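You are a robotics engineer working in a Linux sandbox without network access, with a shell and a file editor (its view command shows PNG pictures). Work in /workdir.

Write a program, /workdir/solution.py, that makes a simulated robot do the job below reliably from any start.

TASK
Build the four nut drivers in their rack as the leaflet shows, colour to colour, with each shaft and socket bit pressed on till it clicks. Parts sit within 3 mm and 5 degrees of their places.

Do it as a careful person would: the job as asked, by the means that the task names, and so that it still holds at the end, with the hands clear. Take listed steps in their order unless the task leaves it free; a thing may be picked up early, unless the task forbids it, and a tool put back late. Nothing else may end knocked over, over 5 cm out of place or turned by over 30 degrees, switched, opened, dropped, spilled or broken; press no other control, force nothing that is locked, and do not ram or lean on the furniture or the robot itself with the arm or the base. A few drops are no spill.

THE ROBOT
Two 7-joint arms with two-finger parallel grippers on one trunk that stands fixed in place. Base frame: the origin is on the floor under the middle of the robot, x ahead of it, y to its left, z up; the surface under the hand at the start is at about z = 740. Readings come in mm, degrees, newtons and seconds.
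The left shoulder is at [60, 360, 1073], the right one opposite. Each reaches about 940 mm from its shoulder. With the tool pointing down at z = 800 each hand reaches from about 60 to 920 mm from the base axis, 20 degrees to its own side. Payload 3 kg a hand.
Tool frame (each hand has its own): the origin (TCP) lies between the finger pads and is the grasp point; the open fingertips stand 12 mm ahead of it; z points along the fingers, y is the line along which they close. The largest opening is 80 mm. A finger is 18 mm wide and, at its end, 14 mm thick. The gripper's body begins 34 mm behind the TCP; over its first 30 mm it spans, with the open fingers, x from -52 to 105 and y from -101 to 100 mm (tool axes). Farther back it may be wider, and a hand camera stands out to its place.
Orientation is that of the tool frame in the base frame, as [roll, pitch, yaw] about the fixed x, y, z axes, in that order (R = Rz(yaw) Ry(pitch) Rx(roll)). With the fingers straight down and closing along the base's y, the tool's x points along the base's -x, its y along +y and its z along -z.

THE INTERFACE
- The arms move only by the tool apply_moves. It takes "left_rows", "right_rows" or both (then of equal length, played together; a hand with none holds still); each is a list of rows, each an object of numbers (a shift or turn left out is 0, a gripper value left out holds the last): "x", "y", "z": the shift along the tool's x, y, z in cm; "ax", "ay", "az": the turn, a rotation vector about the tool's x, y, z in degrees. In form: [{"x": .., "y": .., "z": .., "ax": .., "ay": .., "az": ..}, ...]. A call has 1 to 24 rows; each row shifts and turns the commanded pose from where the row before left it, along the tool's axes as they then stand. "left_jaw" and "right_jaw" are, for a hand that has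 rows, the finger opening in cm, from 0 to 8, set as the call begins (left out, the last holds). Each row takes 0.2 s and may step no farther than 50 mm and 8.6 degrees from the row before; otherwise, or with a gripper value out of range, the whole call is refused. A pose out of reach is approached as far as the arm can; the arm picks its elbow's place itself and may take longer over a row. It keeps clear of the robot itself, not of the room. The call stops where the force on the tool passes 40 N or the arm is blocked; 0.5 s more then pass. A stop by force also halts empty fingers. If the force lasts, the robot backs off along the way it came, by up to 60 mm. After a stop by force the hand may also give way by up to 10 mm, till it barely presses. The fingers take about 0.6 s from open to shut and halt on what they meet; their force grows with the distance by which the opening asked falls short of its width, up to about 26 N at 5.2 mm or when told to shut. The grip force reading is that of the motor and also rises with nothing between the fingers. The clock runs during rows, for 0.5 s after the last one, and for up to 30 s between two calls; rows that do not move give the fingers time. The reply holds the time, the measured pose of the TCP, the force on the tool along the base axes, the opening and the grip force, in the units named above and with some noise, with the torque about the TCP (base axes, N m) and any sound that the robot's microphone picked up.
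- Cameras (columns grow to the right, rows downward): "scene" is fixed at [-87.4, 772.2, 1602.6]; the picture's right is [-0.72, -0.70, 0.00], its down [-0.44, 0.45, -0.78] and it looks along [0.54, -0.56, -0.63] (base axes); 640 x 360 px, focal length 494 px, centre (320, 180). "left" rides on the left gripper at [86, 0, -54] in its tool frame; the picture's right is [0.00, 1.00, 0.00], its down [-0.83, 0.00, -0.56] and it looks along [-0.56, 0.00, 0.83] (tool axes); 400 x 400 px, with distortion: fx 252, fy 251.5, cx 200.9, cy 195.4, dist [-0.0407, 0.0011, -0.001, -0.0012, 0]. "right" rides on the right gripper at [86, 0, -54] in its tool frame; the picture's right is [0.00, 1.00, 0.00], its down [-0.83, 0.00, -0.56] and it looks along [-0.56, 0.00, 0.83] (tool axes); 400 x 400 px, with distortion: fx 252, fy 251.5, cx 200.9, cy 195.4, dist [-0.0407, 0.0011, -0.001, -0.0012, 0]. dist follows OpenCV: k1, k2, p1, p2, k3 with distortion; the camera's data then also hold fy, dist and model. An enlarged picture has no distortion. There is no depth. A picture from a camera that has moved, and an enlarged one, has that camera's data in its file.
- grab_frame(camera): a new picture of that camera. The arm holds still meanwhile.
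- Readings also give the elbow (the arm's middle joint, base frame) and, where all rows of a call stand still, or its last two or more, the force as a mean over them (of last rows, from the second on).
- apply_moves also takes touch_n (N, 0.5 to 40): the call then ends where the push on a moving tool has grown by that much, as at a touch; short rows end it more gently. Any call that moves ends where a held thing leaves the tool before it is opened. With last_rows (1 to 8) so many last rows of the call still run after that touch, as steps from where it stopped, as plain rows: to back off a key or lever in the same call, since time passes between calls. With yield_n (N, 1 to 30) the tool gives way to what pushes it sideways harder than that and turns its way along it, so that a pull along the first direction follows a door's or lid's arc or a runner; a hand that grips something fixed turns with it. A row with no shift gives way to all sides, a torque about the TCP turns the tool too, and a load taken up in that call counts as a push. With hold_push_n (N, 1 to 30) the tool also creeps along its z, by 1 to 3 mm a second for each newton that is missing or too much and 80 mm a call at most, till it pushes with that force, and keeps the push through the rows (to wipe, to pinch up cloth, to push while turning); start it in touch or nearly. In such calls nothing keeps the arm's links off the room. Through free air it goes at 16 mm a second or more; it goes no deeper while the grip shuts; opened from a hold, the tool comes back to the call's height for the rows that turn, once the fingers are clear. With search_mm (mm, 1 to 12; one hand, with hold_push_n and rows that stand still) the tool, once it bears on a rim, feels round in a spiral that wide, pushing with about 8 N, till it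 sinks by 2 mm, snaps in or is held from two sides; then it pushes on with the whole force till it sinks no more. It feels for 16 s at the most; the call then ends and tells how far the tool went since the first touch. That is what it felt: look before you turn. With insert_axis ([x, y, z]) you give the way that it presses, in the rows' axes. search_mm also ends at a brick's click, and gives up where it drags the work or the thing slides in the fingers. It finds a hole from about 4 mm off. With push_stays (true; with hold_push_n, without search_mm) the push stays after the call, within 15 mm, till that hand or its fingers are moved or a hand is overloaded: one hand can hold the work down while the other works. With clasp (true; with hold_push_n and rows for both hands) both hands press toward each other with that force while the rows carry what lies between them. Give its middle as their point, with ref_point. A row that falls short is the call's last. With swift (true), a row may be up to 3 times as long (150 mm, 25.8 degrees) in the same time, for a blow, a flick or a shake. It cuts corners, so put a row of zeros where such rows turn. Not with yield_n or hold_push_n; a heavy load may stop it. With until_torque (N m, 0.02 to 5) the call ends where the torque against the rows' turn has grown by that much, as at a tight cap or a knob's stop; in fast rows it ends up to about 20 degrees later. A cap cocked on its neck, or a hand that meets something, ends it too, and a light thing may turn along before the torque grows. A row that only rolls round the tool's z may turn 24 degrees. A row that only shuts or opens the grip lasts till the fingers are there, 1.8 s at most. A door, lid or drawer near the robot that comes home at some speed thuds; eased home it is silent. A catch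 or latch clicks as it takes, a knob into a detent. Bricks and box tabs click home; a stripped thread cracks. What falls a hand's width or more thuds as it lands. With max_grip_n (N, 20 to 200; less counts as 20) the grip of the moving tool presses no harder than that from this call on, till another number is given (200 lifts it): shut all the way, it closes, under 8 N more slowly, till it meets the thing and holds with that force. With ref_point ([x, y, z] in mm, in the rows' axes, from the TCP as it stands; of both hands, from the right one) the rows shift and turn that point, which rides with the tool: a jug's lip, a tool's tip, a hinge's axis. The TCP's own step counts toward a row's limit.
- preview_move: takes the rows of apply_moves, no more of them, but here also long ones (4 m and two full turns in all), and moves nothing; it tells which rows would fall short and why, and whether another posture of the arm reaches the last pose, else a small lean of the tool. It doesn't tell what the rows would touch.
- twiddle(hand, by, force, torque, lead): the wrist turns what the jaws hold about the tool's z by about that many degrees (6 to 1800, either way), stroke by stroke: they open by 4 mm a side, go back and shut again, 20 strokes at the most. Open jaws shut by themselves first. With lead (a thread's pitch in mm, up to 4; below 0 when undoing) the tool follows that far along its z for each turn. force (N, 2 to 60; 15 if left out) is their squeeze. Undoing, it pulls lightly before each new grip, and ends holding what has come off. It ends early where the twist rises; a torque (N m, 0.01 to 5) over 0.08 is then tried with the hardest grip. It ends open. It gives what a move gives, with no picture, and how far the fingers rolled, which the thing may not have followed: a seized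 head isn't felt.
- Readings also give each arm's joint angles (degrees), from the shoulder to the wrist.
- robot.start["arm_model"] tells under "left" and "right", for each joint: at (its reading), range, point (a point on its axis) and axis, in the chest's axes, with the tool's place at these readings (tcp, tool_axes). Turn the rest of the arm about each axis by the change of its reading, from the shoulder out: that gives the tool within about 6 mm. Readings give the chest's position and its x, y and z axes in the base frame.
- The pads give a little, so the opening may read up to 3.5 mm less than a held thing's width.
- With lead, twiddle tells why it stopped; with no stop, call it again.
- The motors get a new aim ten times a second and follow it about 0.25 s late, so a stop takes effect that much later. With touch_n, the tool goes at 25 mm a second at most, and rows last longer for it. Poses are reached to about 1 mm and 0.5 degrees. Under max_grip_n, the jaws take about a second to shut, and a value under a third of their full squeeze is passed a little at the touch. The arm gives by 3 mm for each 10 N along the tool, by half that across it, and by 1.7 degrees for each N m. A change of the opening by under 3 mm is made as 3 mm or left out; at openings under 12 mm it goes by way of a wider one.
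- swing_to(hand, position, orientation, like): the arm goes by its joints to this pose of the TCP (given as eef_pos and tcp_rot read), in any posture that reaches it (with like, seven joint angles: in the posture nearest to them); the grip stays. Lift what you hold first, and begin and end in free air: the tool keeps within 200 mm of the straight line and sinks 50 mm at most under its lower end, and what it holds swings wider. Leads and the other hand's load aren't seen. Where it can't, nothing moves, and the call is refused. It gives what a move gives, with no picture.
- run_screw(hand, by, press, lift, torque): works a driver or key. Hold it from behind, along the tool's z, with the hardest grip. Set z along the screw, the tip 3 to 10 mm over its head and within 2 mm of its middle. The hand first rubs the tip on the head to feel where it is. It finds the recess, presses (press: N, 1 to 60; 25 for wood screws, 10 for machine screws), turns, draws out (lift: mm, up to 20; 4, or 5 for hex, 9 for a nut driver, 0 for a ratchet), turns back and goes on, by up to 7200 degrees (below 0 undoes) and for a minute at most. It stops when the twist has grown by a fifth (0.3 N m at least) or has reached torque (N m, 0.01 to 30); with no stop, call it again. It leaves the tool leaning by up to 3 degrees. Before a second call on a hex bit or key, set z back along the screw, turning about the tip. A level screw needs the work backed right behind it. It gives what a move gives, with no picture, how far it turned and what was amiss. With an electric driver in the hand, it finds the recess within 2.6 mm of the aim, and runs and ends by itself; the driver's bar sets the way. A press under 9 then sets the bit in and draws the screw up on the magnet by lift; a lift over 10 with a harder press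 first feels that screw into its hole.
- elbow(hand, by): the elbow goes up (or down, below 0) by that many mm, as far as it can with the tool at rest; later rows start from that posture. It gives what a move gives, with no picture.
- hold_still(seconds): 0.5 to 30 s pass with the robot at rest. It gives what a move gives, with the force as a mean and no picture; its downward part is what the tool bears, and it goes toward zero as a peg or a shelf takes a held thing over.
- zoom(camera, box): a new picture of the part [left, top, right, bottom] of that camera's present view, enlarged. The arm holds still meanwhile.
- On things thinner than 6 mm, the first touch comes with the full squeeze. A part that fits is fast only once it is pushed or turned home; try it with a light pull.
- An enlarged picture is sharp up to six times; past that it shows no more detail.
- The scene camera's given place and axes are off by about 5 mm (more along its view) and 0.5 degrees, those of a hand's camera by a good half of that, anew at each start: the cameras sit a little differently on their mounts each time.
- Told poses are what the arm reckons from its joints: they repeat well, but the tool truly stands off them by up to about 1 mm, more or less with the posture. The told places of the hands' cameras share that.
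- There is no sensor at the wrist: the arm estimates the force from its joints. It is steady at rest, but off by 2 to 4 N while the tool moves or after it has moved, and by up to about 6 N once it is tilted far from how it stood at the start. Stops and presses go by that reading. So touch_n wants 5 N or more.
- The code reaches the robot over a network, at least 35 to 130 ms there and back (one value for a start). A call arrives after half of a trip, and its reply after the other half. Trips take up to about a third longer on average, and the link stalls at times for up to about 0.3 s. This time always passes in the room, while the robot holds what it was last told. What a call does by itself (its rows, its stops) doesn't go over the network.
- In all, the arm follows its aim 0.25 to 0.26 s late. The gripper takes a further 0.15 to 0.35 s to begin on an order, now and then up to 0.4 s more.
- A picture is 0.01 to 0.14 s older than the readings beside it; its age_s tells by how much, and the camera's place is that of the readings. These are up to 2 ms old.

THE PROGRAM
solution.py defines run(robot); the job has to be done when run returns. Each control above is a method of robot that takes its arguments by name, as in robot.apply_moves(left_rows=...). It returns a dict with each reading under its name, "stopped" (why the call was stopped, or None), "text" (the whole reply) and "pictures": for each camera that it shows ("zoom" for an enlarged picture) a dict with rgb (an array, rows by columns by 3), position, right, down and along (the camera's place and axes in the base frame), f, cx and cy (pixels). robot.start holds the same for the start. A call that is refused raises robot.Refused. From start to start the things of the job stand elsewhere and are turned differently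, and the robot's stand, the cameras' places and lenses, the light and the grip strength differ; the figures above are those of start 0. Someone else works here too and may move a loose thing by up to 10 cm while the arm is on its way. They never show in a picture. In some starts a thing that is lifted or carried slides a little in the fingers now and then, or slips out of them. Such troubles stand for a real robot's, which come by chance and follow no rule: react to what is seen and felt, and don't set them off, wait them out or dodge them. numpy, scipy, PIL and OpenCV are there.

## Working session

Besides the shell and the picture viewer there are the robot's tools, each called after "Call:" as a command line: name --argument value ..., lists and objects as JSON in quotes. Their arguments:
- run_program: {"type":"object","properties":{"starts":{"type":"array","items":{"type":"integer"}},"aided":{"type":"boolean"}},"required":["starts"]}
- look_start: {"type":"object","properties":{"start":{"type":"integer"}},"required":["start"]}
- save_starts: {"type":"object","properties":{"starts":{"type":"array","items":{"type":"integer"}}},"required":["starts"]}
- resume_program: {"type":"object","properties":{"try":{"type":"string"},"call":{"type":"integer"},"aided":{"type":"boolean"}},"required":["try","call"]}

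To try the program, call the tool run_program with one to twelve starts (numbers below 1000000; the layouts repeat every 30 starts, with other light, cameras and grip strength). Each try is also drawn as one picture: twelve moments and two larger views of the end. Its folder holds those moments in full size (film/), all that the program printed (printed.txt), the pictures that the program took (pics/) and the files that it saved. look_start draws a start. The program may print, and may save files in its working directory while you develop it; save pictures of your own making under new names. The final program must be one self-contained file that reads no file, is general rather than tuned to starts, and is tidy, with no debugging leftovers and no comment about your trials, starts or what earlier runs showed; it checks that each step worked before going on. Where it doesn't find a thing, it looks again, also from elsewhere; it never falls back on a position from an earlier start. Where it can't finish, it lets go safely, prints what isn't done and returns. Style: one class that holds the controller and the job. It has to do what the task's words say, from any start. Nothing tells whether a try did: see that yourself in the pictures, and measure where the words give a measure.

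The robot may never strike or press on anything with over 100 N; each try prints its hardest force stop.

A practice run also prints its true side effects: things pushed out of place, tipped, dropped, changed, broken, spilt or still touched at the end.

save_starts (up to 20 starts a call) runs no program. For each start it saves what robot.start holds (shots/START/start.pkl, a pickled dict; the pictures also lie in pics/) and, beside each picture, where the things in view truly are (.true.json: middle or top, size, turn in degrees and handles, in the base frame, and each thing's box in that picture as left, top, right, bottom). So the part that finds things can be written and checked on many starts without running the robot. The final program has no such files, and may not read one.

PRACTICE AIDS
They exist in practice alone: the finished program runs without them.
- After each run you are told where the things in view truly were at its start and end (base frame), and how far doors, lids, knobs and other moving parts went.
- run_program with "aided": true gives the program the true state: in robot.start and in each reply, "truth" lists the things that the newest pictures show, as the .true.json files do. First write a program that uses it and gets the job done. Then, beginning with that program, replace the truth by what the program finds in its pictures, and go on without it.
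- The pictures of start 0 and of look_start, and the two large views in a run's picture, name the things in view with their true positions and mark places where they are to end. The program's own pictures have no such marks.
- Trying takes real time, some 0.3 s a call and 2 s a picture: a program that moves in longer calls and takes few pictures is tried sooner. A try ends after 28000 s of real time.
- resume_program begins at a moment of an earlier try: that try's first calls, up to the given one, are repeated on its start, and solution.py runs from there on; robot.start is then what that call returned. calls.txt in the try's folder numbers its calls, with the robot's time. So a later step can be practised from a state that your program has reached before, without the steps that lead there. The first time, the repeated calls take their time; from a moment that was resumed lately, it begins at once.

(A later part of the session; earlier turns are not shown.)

```bash
cd /workdir; cut -c1-260 runs/023_start3/log.txt | head -150
```

```text
#6 v1 t6 board: ([498.5 -67.  749. ] [0. 0. 0.]) 5.16 
#6 v1 t6 leaflet: ([650.  -61.5 740. ] [0.  0.  2.5]) 1.13 
#13 v5 t18 calibrate: left [-1.06 -2.63  4.04  0.47  0.14 -0.03 -1.48 -2.8  -0.42] 6 [ 0.09  0.1   0.04 -0.04 -0.02 -0.08 -0.49 -0.01 -0.15  0.55 -0.01  0.17  0.55 -0.01  0.17 -0.5  -0.   -0.16 -0.35 -0.88  1.35  1.19  0.36 -0.08 -0.07 -0.14 -0.08] 
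#16 v7 t20 refit: <yellow handle unseen [530.35 141.6  761.88] ax [1.   0.   0.01] m [0.85]> ([482.5 143.  762. ] [-90. -90. -90.])  TRUE [530.0, 140.0, 762.0] tilt 90 err [ 0.35  1.6  -0.12]
#16 v7 t20 refit: <blue handle unseen [530.51 206.25 761.91] ax [ 1.   -0.    0.02] m [0.83]> ([482.5 208.  762. ] [-90. -90. -90.])  TRUE [530.0, 205.0, 762.0] tilt 90 err [ 0.51  1.25 -0.09]
#23 v11 t33 calibrate: right [-0.12 -0.23 -4.38  0.08  0.28 -0.1  -1.87 -3.17 -0.4 ] 5 [ 0.04  0.03  0.02  0.03 -0.09 -0.04 -0.02  0.09  0.    0.29 -0.01  0.09 -0.31  0.08 -0.11 -0.04 -0.08 -1.46  0.2   0.7  -0.24 -0.09 -0.16 -0.08] 
#26 v13 t35 refit: <red handle unseen [ 527.92 -345.93  761.89] ax [1.   0.   0.02] m [0.79]> ([ 482.5 -342.   762. ] [-90. -90. -90.])  TRUE [530.0, -345.0, 762.0] tilt 90 err [-2.08 -0.93 -0.11]
#26 v13 t35 refit: <green handle unseen [ 527.68 -281.35  761.9 ] ax [ 1.   -0.    0.02] m [0.86]> ([ 482.5 -277.   762. ] [-90. -90. -90.])  TRUE [530.0, -280.0, 762.0] tilt 90 err [-2.32 -1.35 -0.1 ]
#29 v15 t42 rack: ([544.57 -70.56 748.99] [-0.   0.   0.2]) [0.82] 
#29 v15 t42 leaflet: ([649.11 -62.36 740.  ] [0.  0.  2.5]) 2.24 
#29 v15 t42 strays: <yellow bit unseen None ax None m []> [] 
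#29 v15 t42 strays: <yellow bit unseen None ax None m []> [[0.40 [ 392.45 -312.3   757.  ]]] 
#33 v17 t48 identify: <yellow bit  [ 394.8  -310.43  757.59] ax [-0.89 -0.45  0.02] m [0.88, 0.86]> [[s 0.42] [b 0.68] [b 0.85] [b 0.87]] -0.83  TRUE [398.0, -309.0, 756.0] tilt 90 err [-4.54 -2.1   1.62]
#33 v17 t48 found: <yellow bit loose [ 394.93 -310.11  755.85] ax [ 0.89  0.45 -0.  ] m []>  TRUE [398.0, -309.0, 756.0] tilt 90 err [-1.73 -0.44 -0.15]
#33 v17 t48 strays: <green bit unseen None ax None m []> [[0.03 [ 468.94 -132.99  757.  ]]] 
#37 v19 t57 identify: <green bit  [ 467.62 -132.97  758.89] ax [-0.53 -0.85  0.03] m [0.92, 0.89]> [[b 0.38] [b 0.40] [b 0.91] [b 0.91]] -0.86  TRUE [470.0, -131.0, 757.0] tilt 90 err [-3.18 -3.24  1.94]
#37 v19 t57 found: <green bit loose [ 467.92 -132.44  756.65] ax [ 0.53  0.85 -0.  ] m []>  TRUE [470.0, -131.0, 757.0] tilt 90 err [-1.29 -0.17 -0.35]
#37 v19 t57 strays: <red bit unseen None ax None m []> [] 
#37 v19 t57 strays: <red bit unseen None ax None m []> [[0.67 [353.28 -20.21 757.  ]]] 
#43 v21 t69 identify: <red bit  [344.24  -7.13 749.9 ] ax [-0.92 -0.38 -0.09] m [0.74, 0.94]> [[b 0.55] [b 0.58] [b 0.67] [b 0.84]] 0.82  TRUE [343.0, -7.0, 746.0] tilt 90 err [-0.15 -0.69  3.77]
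#43 v21 t69 found: <red bit loose [343.82  -7.58 746.1 ] ax [-0.93 -0.37  0.  ] m []>  TRUE [343.0, -7.0, 746.0] tilt 90 err [-0.57 -1.13  0.1 ]
#43 v21 t69 strays: <blue bit unseen None ax None m []> [] 
#43 v21 t69 strays: <blue bit unseen None ax None m []> [[0.12 [ 367.97 -137.89  757.  ]]] 
#48 v23 t82 identify: <blue bit  [ 362.46 -136.92  751.79] ax [ 0.27 -0.96 -0.05] m [0.91, 0.91]> [[s 0.38] [b 0.40] [b 0.40] [b 0.91]] -0.80  TRUE [363.0, -135.0, 749.0] tilt 90 err [-0.14 -3.37  2.71]
#48 v23 t82 found: <blue bit loose [ 362.53 -137.69  749.1 ] ax [-0.27  0.96  0.  ] m []>  TRUE [363.0, -135.0, 749.0] tilt 90 err [-0.88 -1.25  0.1 ]
#48 v23 t82 plan: <yellow handle loose [530.35 141.6  761.88] ax [1.   0.   0.01] m [0.85]> left True -6.13 ([539.32 141.64 764.  ] [ 180.     0.8 -179.7]) 38.00 55 [55. -0.  2.]  TRUE [530.0, 140.0, 762.0] tilt 90 err [ 0.35  1.6  -0.12]
#49 v23 t104   swing (IK diff [-0. -0.  0.  0. -0. -0. -0.] late 17.4): right [399.80 -560.20 1060.10] [-179.80 0.20 -179.80] F [0.40 0.40 0.10] w 80.00 J [-16 -27 -13 147  -7  59 -25]   
#53 v24 t109 refit: <yellow handle loose [530.24 140.11 761.56] ax [ 1. -0. -0.] m [0.89]> ([484.35 141.4  761.25] [  -0.1  -89.2 -179.6])  TRUE [530.0, 140.0, 762.0] tilt 90 err [ 0.24  0.11 -0.44]
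#59 v24 t115 grip: left [539.10 140.60 763.80] [-180.00 -0.60 179.80] F [-0.90 0.60 0.80] w 24.80 J [ 17  31   6 129  -8  21  30]   
#61 v24 t117 meeting: [([469.11 -69.54 939.  ] [180.  88.  90.])] -3.97 
#63 v24 t120   swing (IK diff [   9.   -5.  -16.   -3. -116.  -25.  178.] late -4.4): left [540.20 140.30 927.90] [-180.00 -0.50 179.90] F [0.00 1.20 -1.80] w 24.80 J [ 14   9  10 131  -2  41  26]   
#63 v24 t120 SETBACK: build the left arm refused: it found no way there; nothing moved 
#63 v24 t120 meeting: [([469.11 -69.54 939.  ] [180.  88.  90.])] -3.97 
#64 v24 t120   swing (IK diff [   9.   -5.  -16.   -3. -116.  -25.  178.] late -4.4): left [540.20 140.30 927.90] [-180.00 -0.50 179.90] F [0.00 1.20 -1.80] w 24.80 J [ 14   9  10 131  -2  41  26]   
#64 v24 t120 SETBACK: build the left arm refused: it found no way there; nothing moved 
#64 v24 t120 meeting: [([469.11 -69.54 939.  ] [180.  88.  90.])] -3.97 
#65 v24 t120   swing (IK diff [   9.   -5.  -16.   -3. -116.  -25.  178.] late -4.4): left [540.20 140.30 927.90] [-180.00 -0.50 179.90] F [0.00 1.20 -1.80] w 24.80 J [ 14   9  10 131  -2  41  26]   
#65 v24 t120 SETBACK: build the left arm refused: it found no way there; nothing moved 
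#67 v24 t124 put down: ([438.7  -83.8  764.27] [180.   -0.4 149.7]) 7.08 
#69 v24 t127 down: left [439.30 -83.90 764.00] [-180.00 -0.70 149.50] F [0.90 0.20 3.70] w 24.80 J [ 34  38  14 117 -18  28  31]   
#73 v25 t131 refit: <yellow handle loose [429.54 -78.25 761.75] ax [ 0.86 -0.5  -0.01] m [0.86]> ([391.95 -56.22 762.  ] [ -90.    45.  -120.3])  TRUE [430.0, -79.0, 762.0] tilt 90 err [-0.46  0.75 -0.25]
#73 v25 t131 plan: <green handle loose [ 527.68 -281.35  761.9 ] ax [ 1.   -0.    0.02] m [0.86]> right True -5.80 ([ 536.64 -281.36  764.05] [180.   1. 180.]) 38.00 55 [55. -0.  2.]  TRUE [530.0, -280.0, 762.0] tilt 90 err [-2.32 -1.35 -0.1 ]
#79 v26 t139 refit: <green handle loose [ 530.27 -280.74  761.51] ax [ 1.   -0.   -0.01] m [0.88]> ([ 481.68 -281.34  761.13] [  0. -89. 180.])  TRUE [530.0, -280.0, 762.0] tilt 90 err [ 0.27 -0.74 -0.49]
#82 v26 t143 grip: right [539.70 -280.70 763.30] [-179.90 -0.30 179.90] F [1.30 -0.40 0.60] w 24.80 J [  7  27   2 138  -3  16  12]   
#84 v26 t145 meeting: [([ 468.8  -129.54  899.  ] [-180.   88.  -90.])] -2.25 
#86 v26 t147   swing (IK diff [ 17.   4. -12.  -5. -93. -58. 165.] late -4.1): right [538.90 -280.90 837.70] [179.80 -0.60 179.90] F [0.90 -0.20 0.70] w 24.80 J [  6  15   3 140  -1  26  10]   
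#86 v26 t147 SETBACK: build the right arm refused: it found no way there; nothing moved 
#86 v26 t147 meeting: [([ 468.8  -129.54  899.  ] [-180.   88.  -90.])] -2.25 
#87 v26 t147   swing (IK diff [ 17.   4. -12.  -5. -93. -58. 165.] late -4.1): right [538.90 -280.90 837.70] [179.80 -0.60 179.90] F [0.90 -0.20 0.70] w 24.80 J [  6  15   3 140  -1  26  10]   
#87 v26 t147 SETBACK: build the right arm refused: it found no way there; nothing moved 
#87 v26 t147 meeting: [([ 468.8  -129.54  899.  ] [-180.   88.  -90.])] -2.25 
#88 v26 t147   swing (IK diff [ 17.   4. -12.  -5. -93. -58. 165.] late -4.1): right [538.90 -280.90 837.70] [179.80 -0.60 179.90] F [0.90 -0.20 0.70] w 24.80 J [  6  15   3 140  -1  26  10]   
#88 v26 t147 SETBACK: build the right arm refused: it found no way there; nothing moved 
#90 v26 t152 put down: ([440.83 225.33 763.85] [-180.     0.  -150.3]) 4.32 
#92 v26 t156 down: right [441.00 224.90 763.50] [-180.00 -0.20 -150.10] F [0.50 -0.40 2.90] w 24.80 J [ 47  52  12  88 -14  42  35]  stopped in row 8 (right hand): the force on the tool changed by as muc 
#96 v27 t158 refit: <green handle loose [432.33 221.03 761.66] ax [ 0.87  0.5  -0.02] m [0.88]> ([392.86 197.44 762.  ] [-90.   45.  -60.3])  TRUE [432.0, 221.0, 762.0] tilt 90 err [ 0.33  0.03 -0.34]
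#96 v27 t158 plan: <red handle loose [ 527.92 -345.93  761.89] ax [1.   0.   0.02] m [0.79]> right True 0.26 ([ 536.88 -345.91  764.06] [ 180.     1.  -179.8]) 38.00 55 [55. -0.  2.]  TRUE [530.0, -345.0, 762.0] tilt 90 err [-2.08 -0.93 -0.11]
#101 v28 t166 refit: <red handle loose [ 515.96 -345.28  761.8 ] ax [ 1.   -0.    0.01] m [0.49]> ([ 481.92 -346.06  761.07] [  -0.1  -89.  -179.7])  TRUE [530.0, -345.0, 762.0] tilt 90 err [-14.04  -0.28  -0.2 ]
#101 v28 t166 SETBACK: build it is not where it was 
#104 v29 t171 strays: <red handle unseen [ 527.92 -345.93  761.89] ax [1.   0.   0.02] m [0.49]> [[0.11 [ 522.95 -341.46  757.  ]]]  TRUE [530.0, -345.0, 762.0] tilt 90 err [-2.08 -0.93 -0.11]
#108 v31 t178 identify: <red handle  [ 527.34 -344.65  758.71] ax [ 1.  0. -0.] m [0.63, 0.93]> [[h 0.55] [h 0.56] [h 0.78] [h 0.78]] 0.48  TRUE [530.0, -345.0, 762.0] tilt 90 err [-2.66  0.35 -3.29]
#108 v31 t178 found: <red handle loose [ 527.44 -345.28  762.  ] ax [1. 0. 0.] m [0.49]>  TRUE [530.0, -345.0, 762.0] tilt 90 err [-2.56 -0.28 -0.  ]
#108 v31 t178 plan: <red handle loose [ 527.44 -345.28  762.  ] ax [1. 0. 0.] m [0.49]> right True 0.69 ([ 536.44 -345.26  764.  ] [ 180.     0.  -179.9]) 38.00 55 [55. -0.  2.]  TRUE [530.0, -345.0, 762.0] tilt 90 err [-2.56 -0.28 -0.  ]
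#111 v32 t185 refit: <red handle loose [ 516.76 -345.44  761.92] ax [ 1.   -0.   -0.01] m [0.51]> ([ 481.44 -345.37  761.99] [  -0.4  -90.  -179.5])  TRUE [530.0, -345.0, 762.0] tilt 90 err [-13.24  -0.44  -0.08]
#111 v32 t185 plan: <red handle loose [ 516.76 -345.44  761.92] ax [ 1.   -0.   -0.01] m [0.51]> right True 1.57 ([ 525.77 -345.45  763.87] [180.   -0.4 180. ]) 38.00 55 [55.  0.  2.]  TRUE [530.0, -345.0, 762.0] tilt 90 err [-13.24  -0.44  -0.08]
#115 v33 t188 refit: <red handle loose [ 504.26 -345.2   761.88] ax [ 1.    0.   -0.01] m [0.39]> ([ 470.76 -345.42  762.21] [-179.9  -89.6   -0.1])  TRUE [530.0, -345.0, 762.0] tilt 90 err [-25.74  -0.2   -0.12]
#115 v33 t188 SETBACK: build it is not where it was 
#118 v34 t193 strays: <red handle unseen [ 516.76 -345.44  761.92] ax [ 1.   -0.   -0.01] m [0.39]> [[0.11 [ 523.19 -342.49  757.  ]]]  TRUE [530.0, -345.0, 762.0] tilt 90 err [-13.24  -0.44  -0.08]
#122 v36 t200 identify: <red handle  [ 527.48 -344.73  759.09] ax [ 1.   -0.    0.01] m [0.62, 0.93]> [[h 0.54] [h 0.55] [h 0.77] [h 0.77]] 0.51  TRUE [530.0, -345.0, 762.0] tilt 90 err [-2.52  0.27 -2.91]
#122 v36 t200 found: <red handle loose [ 527.54 -345.25  762.  ] ax [1. 0. 0.] m [0.39]>  TRUE [530.0, -345.0, 762.0] tilt 90 err [-2.46 -0.25 -0.  ]
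#122 v36 t200 plan: <red handle loose [ 527.54 -345.25  762.  ] ax [1. 0. 0.] m [0.39]> right True 0.64 ([ 536.54 -345.24  764.  ] [ 180.     0.  -179.9]) 38.00 55 [55. -0.  2.]  TRUE [530.0, -345.0, 762.0] tilt 90 err [-2.46 -0.25 -0.  ]
#125 v37 t206 refit: <red handle loose [ 517.43 -345.64  761.9 ] ax [ 1.   -0.   -0.01] m [0.5]> ([ 481.54 -345.3   761.99] [  -0.2  -90.  -179.7])  TRUE [530.0, -345.0, 762.0] tilt 90 err [-12.57  -0.64  -0.1 ]
#125 v37 t206 SETBACK: build it is not where it was 
#125 v37 t206 plan: <blue handle loose [530.51 206.25 761.91] ax [ 1.   -0.    0.02] m [0.83]> left True 0.29 ([539.48 206.25 764.07] [180.    1.1 180. ]) 38.00 55 [55. -0.  2.]  TRUE [530.0, 205.0, 762.0] tilt 90 err [ 0.51  1.25 -0.09]
#130 v38 t214 refit: <blue handle loose [528.04 205.12 761.83] ax [1.   0.   0.02] m [0.66]> ([484.52 206.27 761.05] [  0.  -88.9 180. ])  TRUE [530.0, 205.0, 762.0] tilt 90 err [-1.96  0.12 -0.17]
#133 v38 t219 grip: left [537.90 204.90 763.30] [179.80 0.80 180.00] F [-0.20 0.70 0.20] w 24.80 J [ 14  28   3 135  -6  16  23]   
#135 v38 t221 meeting: [([469.11 -69.54 939.  ] [180.  88.  90.])] -3.99 
#136 v38 t221   swing (IK diff [   9.   23.  -24.    4. -117.  -44.  158.] late -3.9): left [536.30 204.80 808.70] [179.80 0.90 180.00] F [-1.00 1.40 -0.90] w 24.80 J [ 13  21   4 137  -5  21  22]   
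#136 v38 t221 SETBACK: build the left arm refused: it found no way there; nothing moved 
#136 v38 t221 meeting: [([469.11 -69.54 939.  ] [180.  88.  90.])] -3.99 
#137 v38 t221   swing (IK diff [   9.   23.  -24.    4. -117.  -44.  158.] late -3.9): left [536.30 204.80 808.70] [179.80 0.90 180.00] F [-1.00 1.40 -0.90] w 24.80 J [ 13  21   4 137  -5  21  22]   
#137 v38 t221 SETBACK: build the left arm refused: it found no way there; nothing moved 
#137 v38 t221 meeting: [([469.11 -69.54 939.  ] [180.  88.  90.])] -3.99 
#138 v38 t221   swing (IK diff [   9.   23.  -24.    4. -117.  -44.  158.] late -3.9): left [536.30 204.80 808.70] [179.80 0.90 180.00] F [-1.00 1.40 -0.90] w 24.80 J [ 13  21   4 137  -5  21  22]   
#138 v38 t221 SETBACK: build the left arm refused: it found no way there; nothing moved 
#141 v38 t230 put down: ([ 454.38 -314.52  763.3 ] [-180.    -0.2 -150.3]) 3.57 
#143 v38 t234 down: left [455.00 -314.80 763.60] [180.00 0.00 -150.40] F [-0.90 1.50 1.80] w 24.80 J [ 54  70  11  52 -12  58  94]  stopped in row 9 (left hand): the force on the tool changed by as much 
#147 v39 t237 refit: <blue handle loose [ 436.99 -324.7   761.9 ] ax [ 0.87  0.49 -0.01] m [0.49]> ([ 406.46 -342.49  762.  ] [-90.   45.  -60.3])  TRUE [448.0, -319.0, 762.0] tilt 90 err [-11.01  -5.7   -0.1 ]
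#147 v39 t237 SETBACK: build it is not where it was 
#147 v39 t237 plan: <yellow handle loose [429.54 -78.25 761.75] ax [ 0.86 -0.5  -0.01] m [0.86]> right True 1.56 ([437.34 -82.77 763.68] [180.   -0.4 149.9]) 38.00 55 [55.  0.  2.]  TRUE [430.0, -79.0, 762.0] tilt 90 err [-0.46  0.75 -0.25]
#152 v40 t246 refit: <yellow handle loose [430.96 -79.7  761.59] ax [ 0.86 -0.5  -0.02] m [0.89]> ([389.76 -55.16 762.08] [ -90.6   45.  -120.5])  TRUE [430.0, -79.0, 762.0] tilt 90 err [ 0.96 -0.7  -0.41]
#155 v40 t250 grip: right [439.20 -83.80 763.30] [-180.00 -1.10 149.60] F [0.70 0.60 1.30] w 24.80 J [ 24  26  10 140 -13  15  75]   
#157 v40 t252 meeting: [([ 468.8  -129.54  899.  ] [-180.   88.  -90.])] -2.24 
#159 v40 t254   swing (IK diff [ 28. -23.   4.   1. -89. -44. 228.] late -5.7): right [440.80 -85.30 927.80] [-179.90 -1.10 149.60] F [0.00 0.00 0.40] w 24.80 J [ 18   0  18 142   2  38  65]   
#159 v40 t254 SETBACK: build the right arm refused: it found no way there; nothing moved 
#159 v40 t254 meeting: [([ 468.8  -129.54  899.  ] [-180.   88.  -90.])] -2.24 
#160 v40 t254   swing (IK diff [ 28. -23.   4.   1. -89. -44. 228.] late -5.7): right [440.80 -85.30 927.80] [-179.90 -1.10 149.60] F [0.00 0.00 0.40] w 24.80 J [ 18   0  18 142   2  38  65]   
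#160 v40 t254 SETBACK: build the right arm refused: it found no way there; nothing moved 
#162 v40 t258 put down: ([438.96 -83.95 763.87] [180.   -0.1 149.7]) 7.08 
#164 v40 t261 down: right [439.30 -84.10 763.50] [180.00 -0.40 149.70] F [0.70 -2.40 5.10] w 24.80 J [ 24  26  10 140 -15  15  77]   
#168 v41 t265 refit: <yellow handle loose [431.31 -79.93 761.79] ax [ 0.87 -0.5  -0.01] m [0.9]> ([391.68 -56.27 762.  ] [ -90.    45.  -120.3])  TRUE [431.0, -79.0, 762.0] tilt 90 err [ 0.31 -0.93 -0.21]
#168 v41 t265 plan: <green handle loose [432.33 221.03 761.66] ax [ 0.87  0.5  -0.02] m [0.88]> right True 0.17 ([440.16 225.54 763.52] [ 180.    -0.9 -150. ]) 38.00 55 [55.  0.  2.]  TRUE [432.0, 221.0, 762.0] tilt 90 err [ 0.33  0.03 -0.34]
#173 v42 t272 refit: <green handle loose [432.36 221.06 761.44] ax [ 0.87  0.5  -0.02] m [0.88]> ([392.49 198.05 762.38] [-91.3  45.  -60.9])  TRUE [432.0, 221.0, 762.0] tilt 90 err [ 0.36  0.06 -0.56]
#178 v42 t278 grip: right [439.70 225.80 763.30] [-179.90 -1.00 -149.80] F [1.00 0.70 2.40] w 24.80 J [ 46  52  12  87 -14  43  34]   
#180 v42 t280 meeting: [([ 468.8  -129.54  899.  ] [-180.   88.  -90.])] -2.25 
#182 v42 t282   swing (IK diff [ 54.   9.   2. -56. -99. -17. 195.] late -4.9): right [440.70 225.30 998.80] [-179.90 -1.00 -149.70] F [-0.20 -0.30 -0.40] w 24.80 J [44 32 16 85 -9 65 32]   
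#182 v42 t282 SETBACK: build the right arm refused: it found no way there; nothing moved 
#182 v42 t282 meeting: [([ 468.8  -129.54  899.  ] [-180.   88.  -90.])] -2.25 
#183 v42 t282   swing (IK diff [ 54.   9.   2. -56. -99. -17. 195.] late -4.9): right [440.70 225.30 998.80] [-179.90 -1.00 -149.70] F [-0.20 -0.30 -0.40] w 24.80 J [44 32 16 85 -9 65 32]   
#183 v42 t282 SETBACK: build the right arm refused: it found no way there; nothing moved 
#183 v42 t282 meeting: [([ 468.8  -129.54  899.  ] [-180.   88.  -90.])] -2.25 
#184 v42 t282   swing (IK diff [ 54.   9.   2. -56. -99. -17. 195.] late -4.9): right [440.70 225.30 998.80] [-179.90 -1.00 -149.70] F [-0.20 -0.30 -0.40] w 24.80 J [44 32 16 85 -9 65 32]   
#184 v42 t282 SETBACK: build the right arm refused: it found no way there; nothing moved 
#186 v42 t286 put down: ([440.2  224.96 764.02] [-180.     0.  -150.3]) 6.41 
#188 v42 t290 down: right [440.00 225.50 763.70] [-180.00 -0.30 -150.30] F [-1.10 -0.80 6.20] w 24.80 J [ 47  52  12  88 -14  42  35]   
#192 v43 t293 refit: <green handle loose [432.18 221.57 761.62] ax [ 0.87  0.5  -0.02] m [0.88]> ([392.49 198.41 762.  ] [-90.   45.  -60.3])  TRUE [432.0, 221.0, 762.0] tilt 90 err [ 0.18  0.57 -0.38]
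#196 v44 t300 strays: <red handle unseen [ 527.54 -345.25  762.  ] ax [1. 0. 0.] m [0.5]> [[0.10 [ 522.46 -342.06  757.  ]]]  TRUE [530.0, -345.0, 762.0] tilt 90 err [-2.46 -0.25 -0.  ]
#200 v46 t307 identify: <red handle  [ 527.32 -344.86  759.47] ax [1. 0. 0.] m [0.63, 0.91]> [[h 0.57] [h 0.61] [h 0.77] [h 0.77]] 0.46  TRUE [530.0, -345.0, 762.0] tilt 90 err [-2.68  0.14 -2.53]
#200 v46 t307 found: <red handle loose [ 527.54 -345.23  762.  ] ax [1. 0. 0.] m [0.5]>  TRUE [530.0, -345.0, 762.0] tilt 90 err [-2.46 -0.23 -0.  ]
#200 v46 t307 plan: <red handle loose [ 527.54 -345.23  762.  ] ax [1. 0. 0.] m [0.5]> right True 0.64 ([ 536.54 -345.22  764.  ] [ 180.    0. -180.]) 38.00 55 [55. -0.  2.]  TRUE [530.0, -345.0, 762.0] tilt 90 err [-2.46 -0.23 -0.  ]
#203 v47 t313 refit: <red handle loose [ 516.6  -345.47  761.91] ax [ 1.    0.   -0.01] m [0.5]> ([ 481.54 -345.26  761.99] [  -0.3  -90.  -179.6])  TRUE [530.0, -345.0, 762.0] tilt 90 err [-13.4   -0.47  -0.09]
#203 v47 t313 plan: <red handle loose [ 516.6  -345.47  761.91] ax [ 1.    0.   -0.01] m [0.5]> right True 1.58 ([ 525.61 -345.47  763.86] [ 180.    -0.3 -180. ]) 38.00 55 [55.  0.  2.]  TRUE [530.0, -345.0, 762.0] tilt 90 err [-13.4   -0.47  -0.09]
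#207 v48 t316 refit: <red handle loose [ 504.81 -345.17  761.86] ax [ 1.    0.   -0.01] m [0.38]> ([ 470.6  -345.47  762.18] [-180.   -89.7   -0. ])  TRUE [530.0, -345.0, 762.0] tilt 90 err [-25.19  -0.17  -0.14]
#207 v48 t316 SETBACK: build it is not where it was 
#210 v49 t321 strays: <red handle unseen [ 516.6  -345.47  761.91] ax [ 1.    0.   -0.01] m [0.38]> [[0.11 [ 522.7  -341.71  757.  ]]]  TRUE [530.0, -345.0, 762.0] tilt 90 err [-13.4   -0.47  -0.09]
#214 v51 t328 identify: <red handle  [ 527.47 -344.73  759.82] ax [ 1.   -0.    0.01] m [0.65, 0.91]> [[h 0.55] [h 0.56] [h 0.78] [h 0.78]] 0.46  TRUE [530.0, -345.0, 762.0] tilt 90 err [-2.53  0.27 -2.18]
#214 v51 t328 found: <red handle loose [ 527.62 -345.01  762.  ] ax [1. 0. 0.] m [0.38]>  TRUE [530.0, -345.0, 762.0] tilt 90 err [-2.38 -0.01 -0.  ]
#214 v51 t328 plan: <red handle loose [ 527.62 -345.01  762.  ] ax [1. 0. 0.] m [0.38]> right True 0.60 ([ 536.62 -345.    764.  ] [ 180.     0.  -179.9]) 38.00 55 [55. -0.  2.]  TRUE [530.0, -345.0, 762.0] tilt 90 err [-2.38 -0.01 -0.  ]
#217 v52 t335 refit: <red handle loose [ 518.29 -345.4   761.92] ax [ 1.    0.   -0.01] m [0.49]> ([ 481.62 -345.06  761.99] [  -0.2  -90.  -179.7])  TRUE [530.0, -345.0, 762.0] tilt 90 err [-11.71  -0.4   -0.08]
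#217 v52 t335 SETBACK: build it is not where it was 
#220 v53 t340 strays: <red handle unseen [ 527.62 -345.01  762.  ] ax [1. 0. 0.] m [0.49]> [[0.10 [ 522.23 -341.79  757.  ]]]  TRUE [530.0, -345.0, 762.0] tilt 90 err [-2.38 -0.01 -0.  ]
#224 v55 t348 identify: <red handle  [ 528.04 -344.82  760.56] ax [ 1.   -0.    0.01] m [0.73, 0.91]> [[h 0.61] [h 0.61] [h 0.76] [h 0.82]] 0.45  TRUE [530.0, -345.0, 762.0] tilt 90 err [-1.96  0.18 -1.44]
#224 v55 t348 found: <red handle loose [ 527.72 -345.03  762.  ] ax [1. 0. 0.] m [0.49]>  TRUE [530.0, -345.0, 762.0] tilt 90 err [-2.28 -0.03 -0.  ]
#224 v55 t348 plan: <red handle loose [ 527.72 -345.03  762.  ] ax [1. 0. 0.] m [0.49]> right True 0.56 ([ 536.72 -345.02  764.  ] [ 180.    0. -180.]) 38.00 55 [55. -0.  2.]  TRUE [530.0, -345.0, 762.0] tilt 90 err [-2.28 -0.03 -0.  ]
#227 v56 t354 refit: <red handle loose [ 516.81 -345.53  761.91] ax [ 1.   -0.   -0.01] m [0.5]> ([ 481.72 -345.05  761.99] [  -0.2  -90.  -179.8])  TRUE [530.0, -345.0, 762.0] tilt 90 err [-13.19  -0.53  -0.09]
#227 v56 t354 SETBACK: build it is not where it was 
#230 v57 t359 strays: <blue handle unseen [ 446.41 -319.7   762.  ] ax [ 0.87  0.5  -0.  ] m [0.49]> [[0.11 [ 441.13 -317.79  757.  ]]]  TRUE [448.0, -319.0, 762.0] tilt 90 err [-1.59 -0.7   0.  ]
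#234 v59 t366 identify: <blue handle  [ 447.14 -318.73  761.09] ax [ 0.87  0.49 -0.  ] m [0.72, 0.83]> [[h 0.54] [h 0.54] [h 0.77] [h 0.77]] 0.63  TRUE [448.0, -319.0, 762.0] tilt 90 err [-0.86  0.27 -0.91]
#234 v59 t366 found: <blue handle loose [ 447.02 -318.85  762.  ] ax [ 0.87  0.49 -0.  ] m [0.49]>  TRUE [448.0, -319.0, 762.0] tilt 90 err [-0.98  0.15 -0.  ]
#234 v59 t366 plan: <blue handle loose [ 447.02 -318.85  762.  ] ax [ 0.87  0.49 -0.  ] m [0.49]> left True -0.42 ([ 454.85 -314.42  764.  ] [ 180.    -0.  -150.5]) 38.00 55 [55.  0.  2.]  TRUE [448.0, -319.0, 762.0] tilt 90 err [-0.98  0.15 -0.  ]
#240 v60 t379 refit: <blue handle loose [ 437.95 -324.08  761.91] ax [ 0.87  0.49 -0.01] m [0.48]> ([ 406.99 -341.51  762.  ] [-179.9  -90.    29.4])  TRUE [448.0, -319.0, 762.0] tilt 90 err [-10.05  -5.08  -0.09]
#240 v60 t379 SETBACK: build it is not where it was 
#244 v61 t386 strays: <blue handle unseen [ 447.02 -318.85  762.  ] ax [ 0.87  0.49 -0.  ] m [0.48]> [[0.11 [ 441.03 -317.4   757.  ]]]  TRUE [448.0, -319.0, 762.0] tilt 90 err [-0.98  0.15 -0.  ]
#248 v63 t394 identify: <blue handle  [ 446.81 -318.86  761.58] ax [ 0.87  0.49 -0.  ] m [0.7, 0.83]> [[h 0.53] [h 0.53] [h 0.77] [h 0.77]] 0.62  TRUE [448.0, -319.0, 762.0] tilt 90 err [-1.19  0.14 -0.42]
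#248 v63 t394 found: <blue handle loose [ 446.79 -318.9   762.  ] ax [ 0.87  0.49 -0.  ] m [0.48]>  TRUE [448.0, -319.0, 762.0] tilt 90 err [-1.21  0.1  -0.  ]
#248 v63 t394 plan: <blue handle loose [ 446.79 -318.9   762.  ] ax [ 0.87  0.49 -0.  ] m [0.48]> left True -0.45 ([ 454.62 -314.47  764.  ] [ 180.    -0.  -150.5]) 38.00 55 [55.  0.  2.]  TRUE [448.0, -319.0, 762.0] tilt 90 err [-1.21  0.1  -0.  ]
#253 v64 t404 refit: <blue handle loose [ 437.22 -324.6   761.9 ] ax [ 0.87  0.49 -0.01] m [0.5]> ([ 406.75 -341.55  762.  ] [-179.8  -90.    29.3])  TRUE [448.0, -319.0, 762.0] tilt 90 err [-10.78  -5.6   -0.1 ]
#253 v64 t404 SETBACK: build it is not where it was 
#257 v65 t413 strays: <blue handle unseen [ 446.79 -318.9   762.  ] ax [ 0.87  0.49 -0.  ] m [0.5]> [[0.11 [ 441.09 -317.31  757.  ]]]  TRUE [448.0, -319.0, 762.0] tilt 90 err [-1.21  0.1  -0.  ]
#261 v67 t420 identify: <blue handle  [ 446.94 -319.03  761.21] ax [ 0.87  0.49 -0.  ] m [0.71, 0.83]> [[h 0.55] [h 0.55] [h 0.77] [h 0.77]] 0.64  TRUE [448.0, -319.0, 762.0] tilt 90 err [-1.06 -0.03 -0.79]
```

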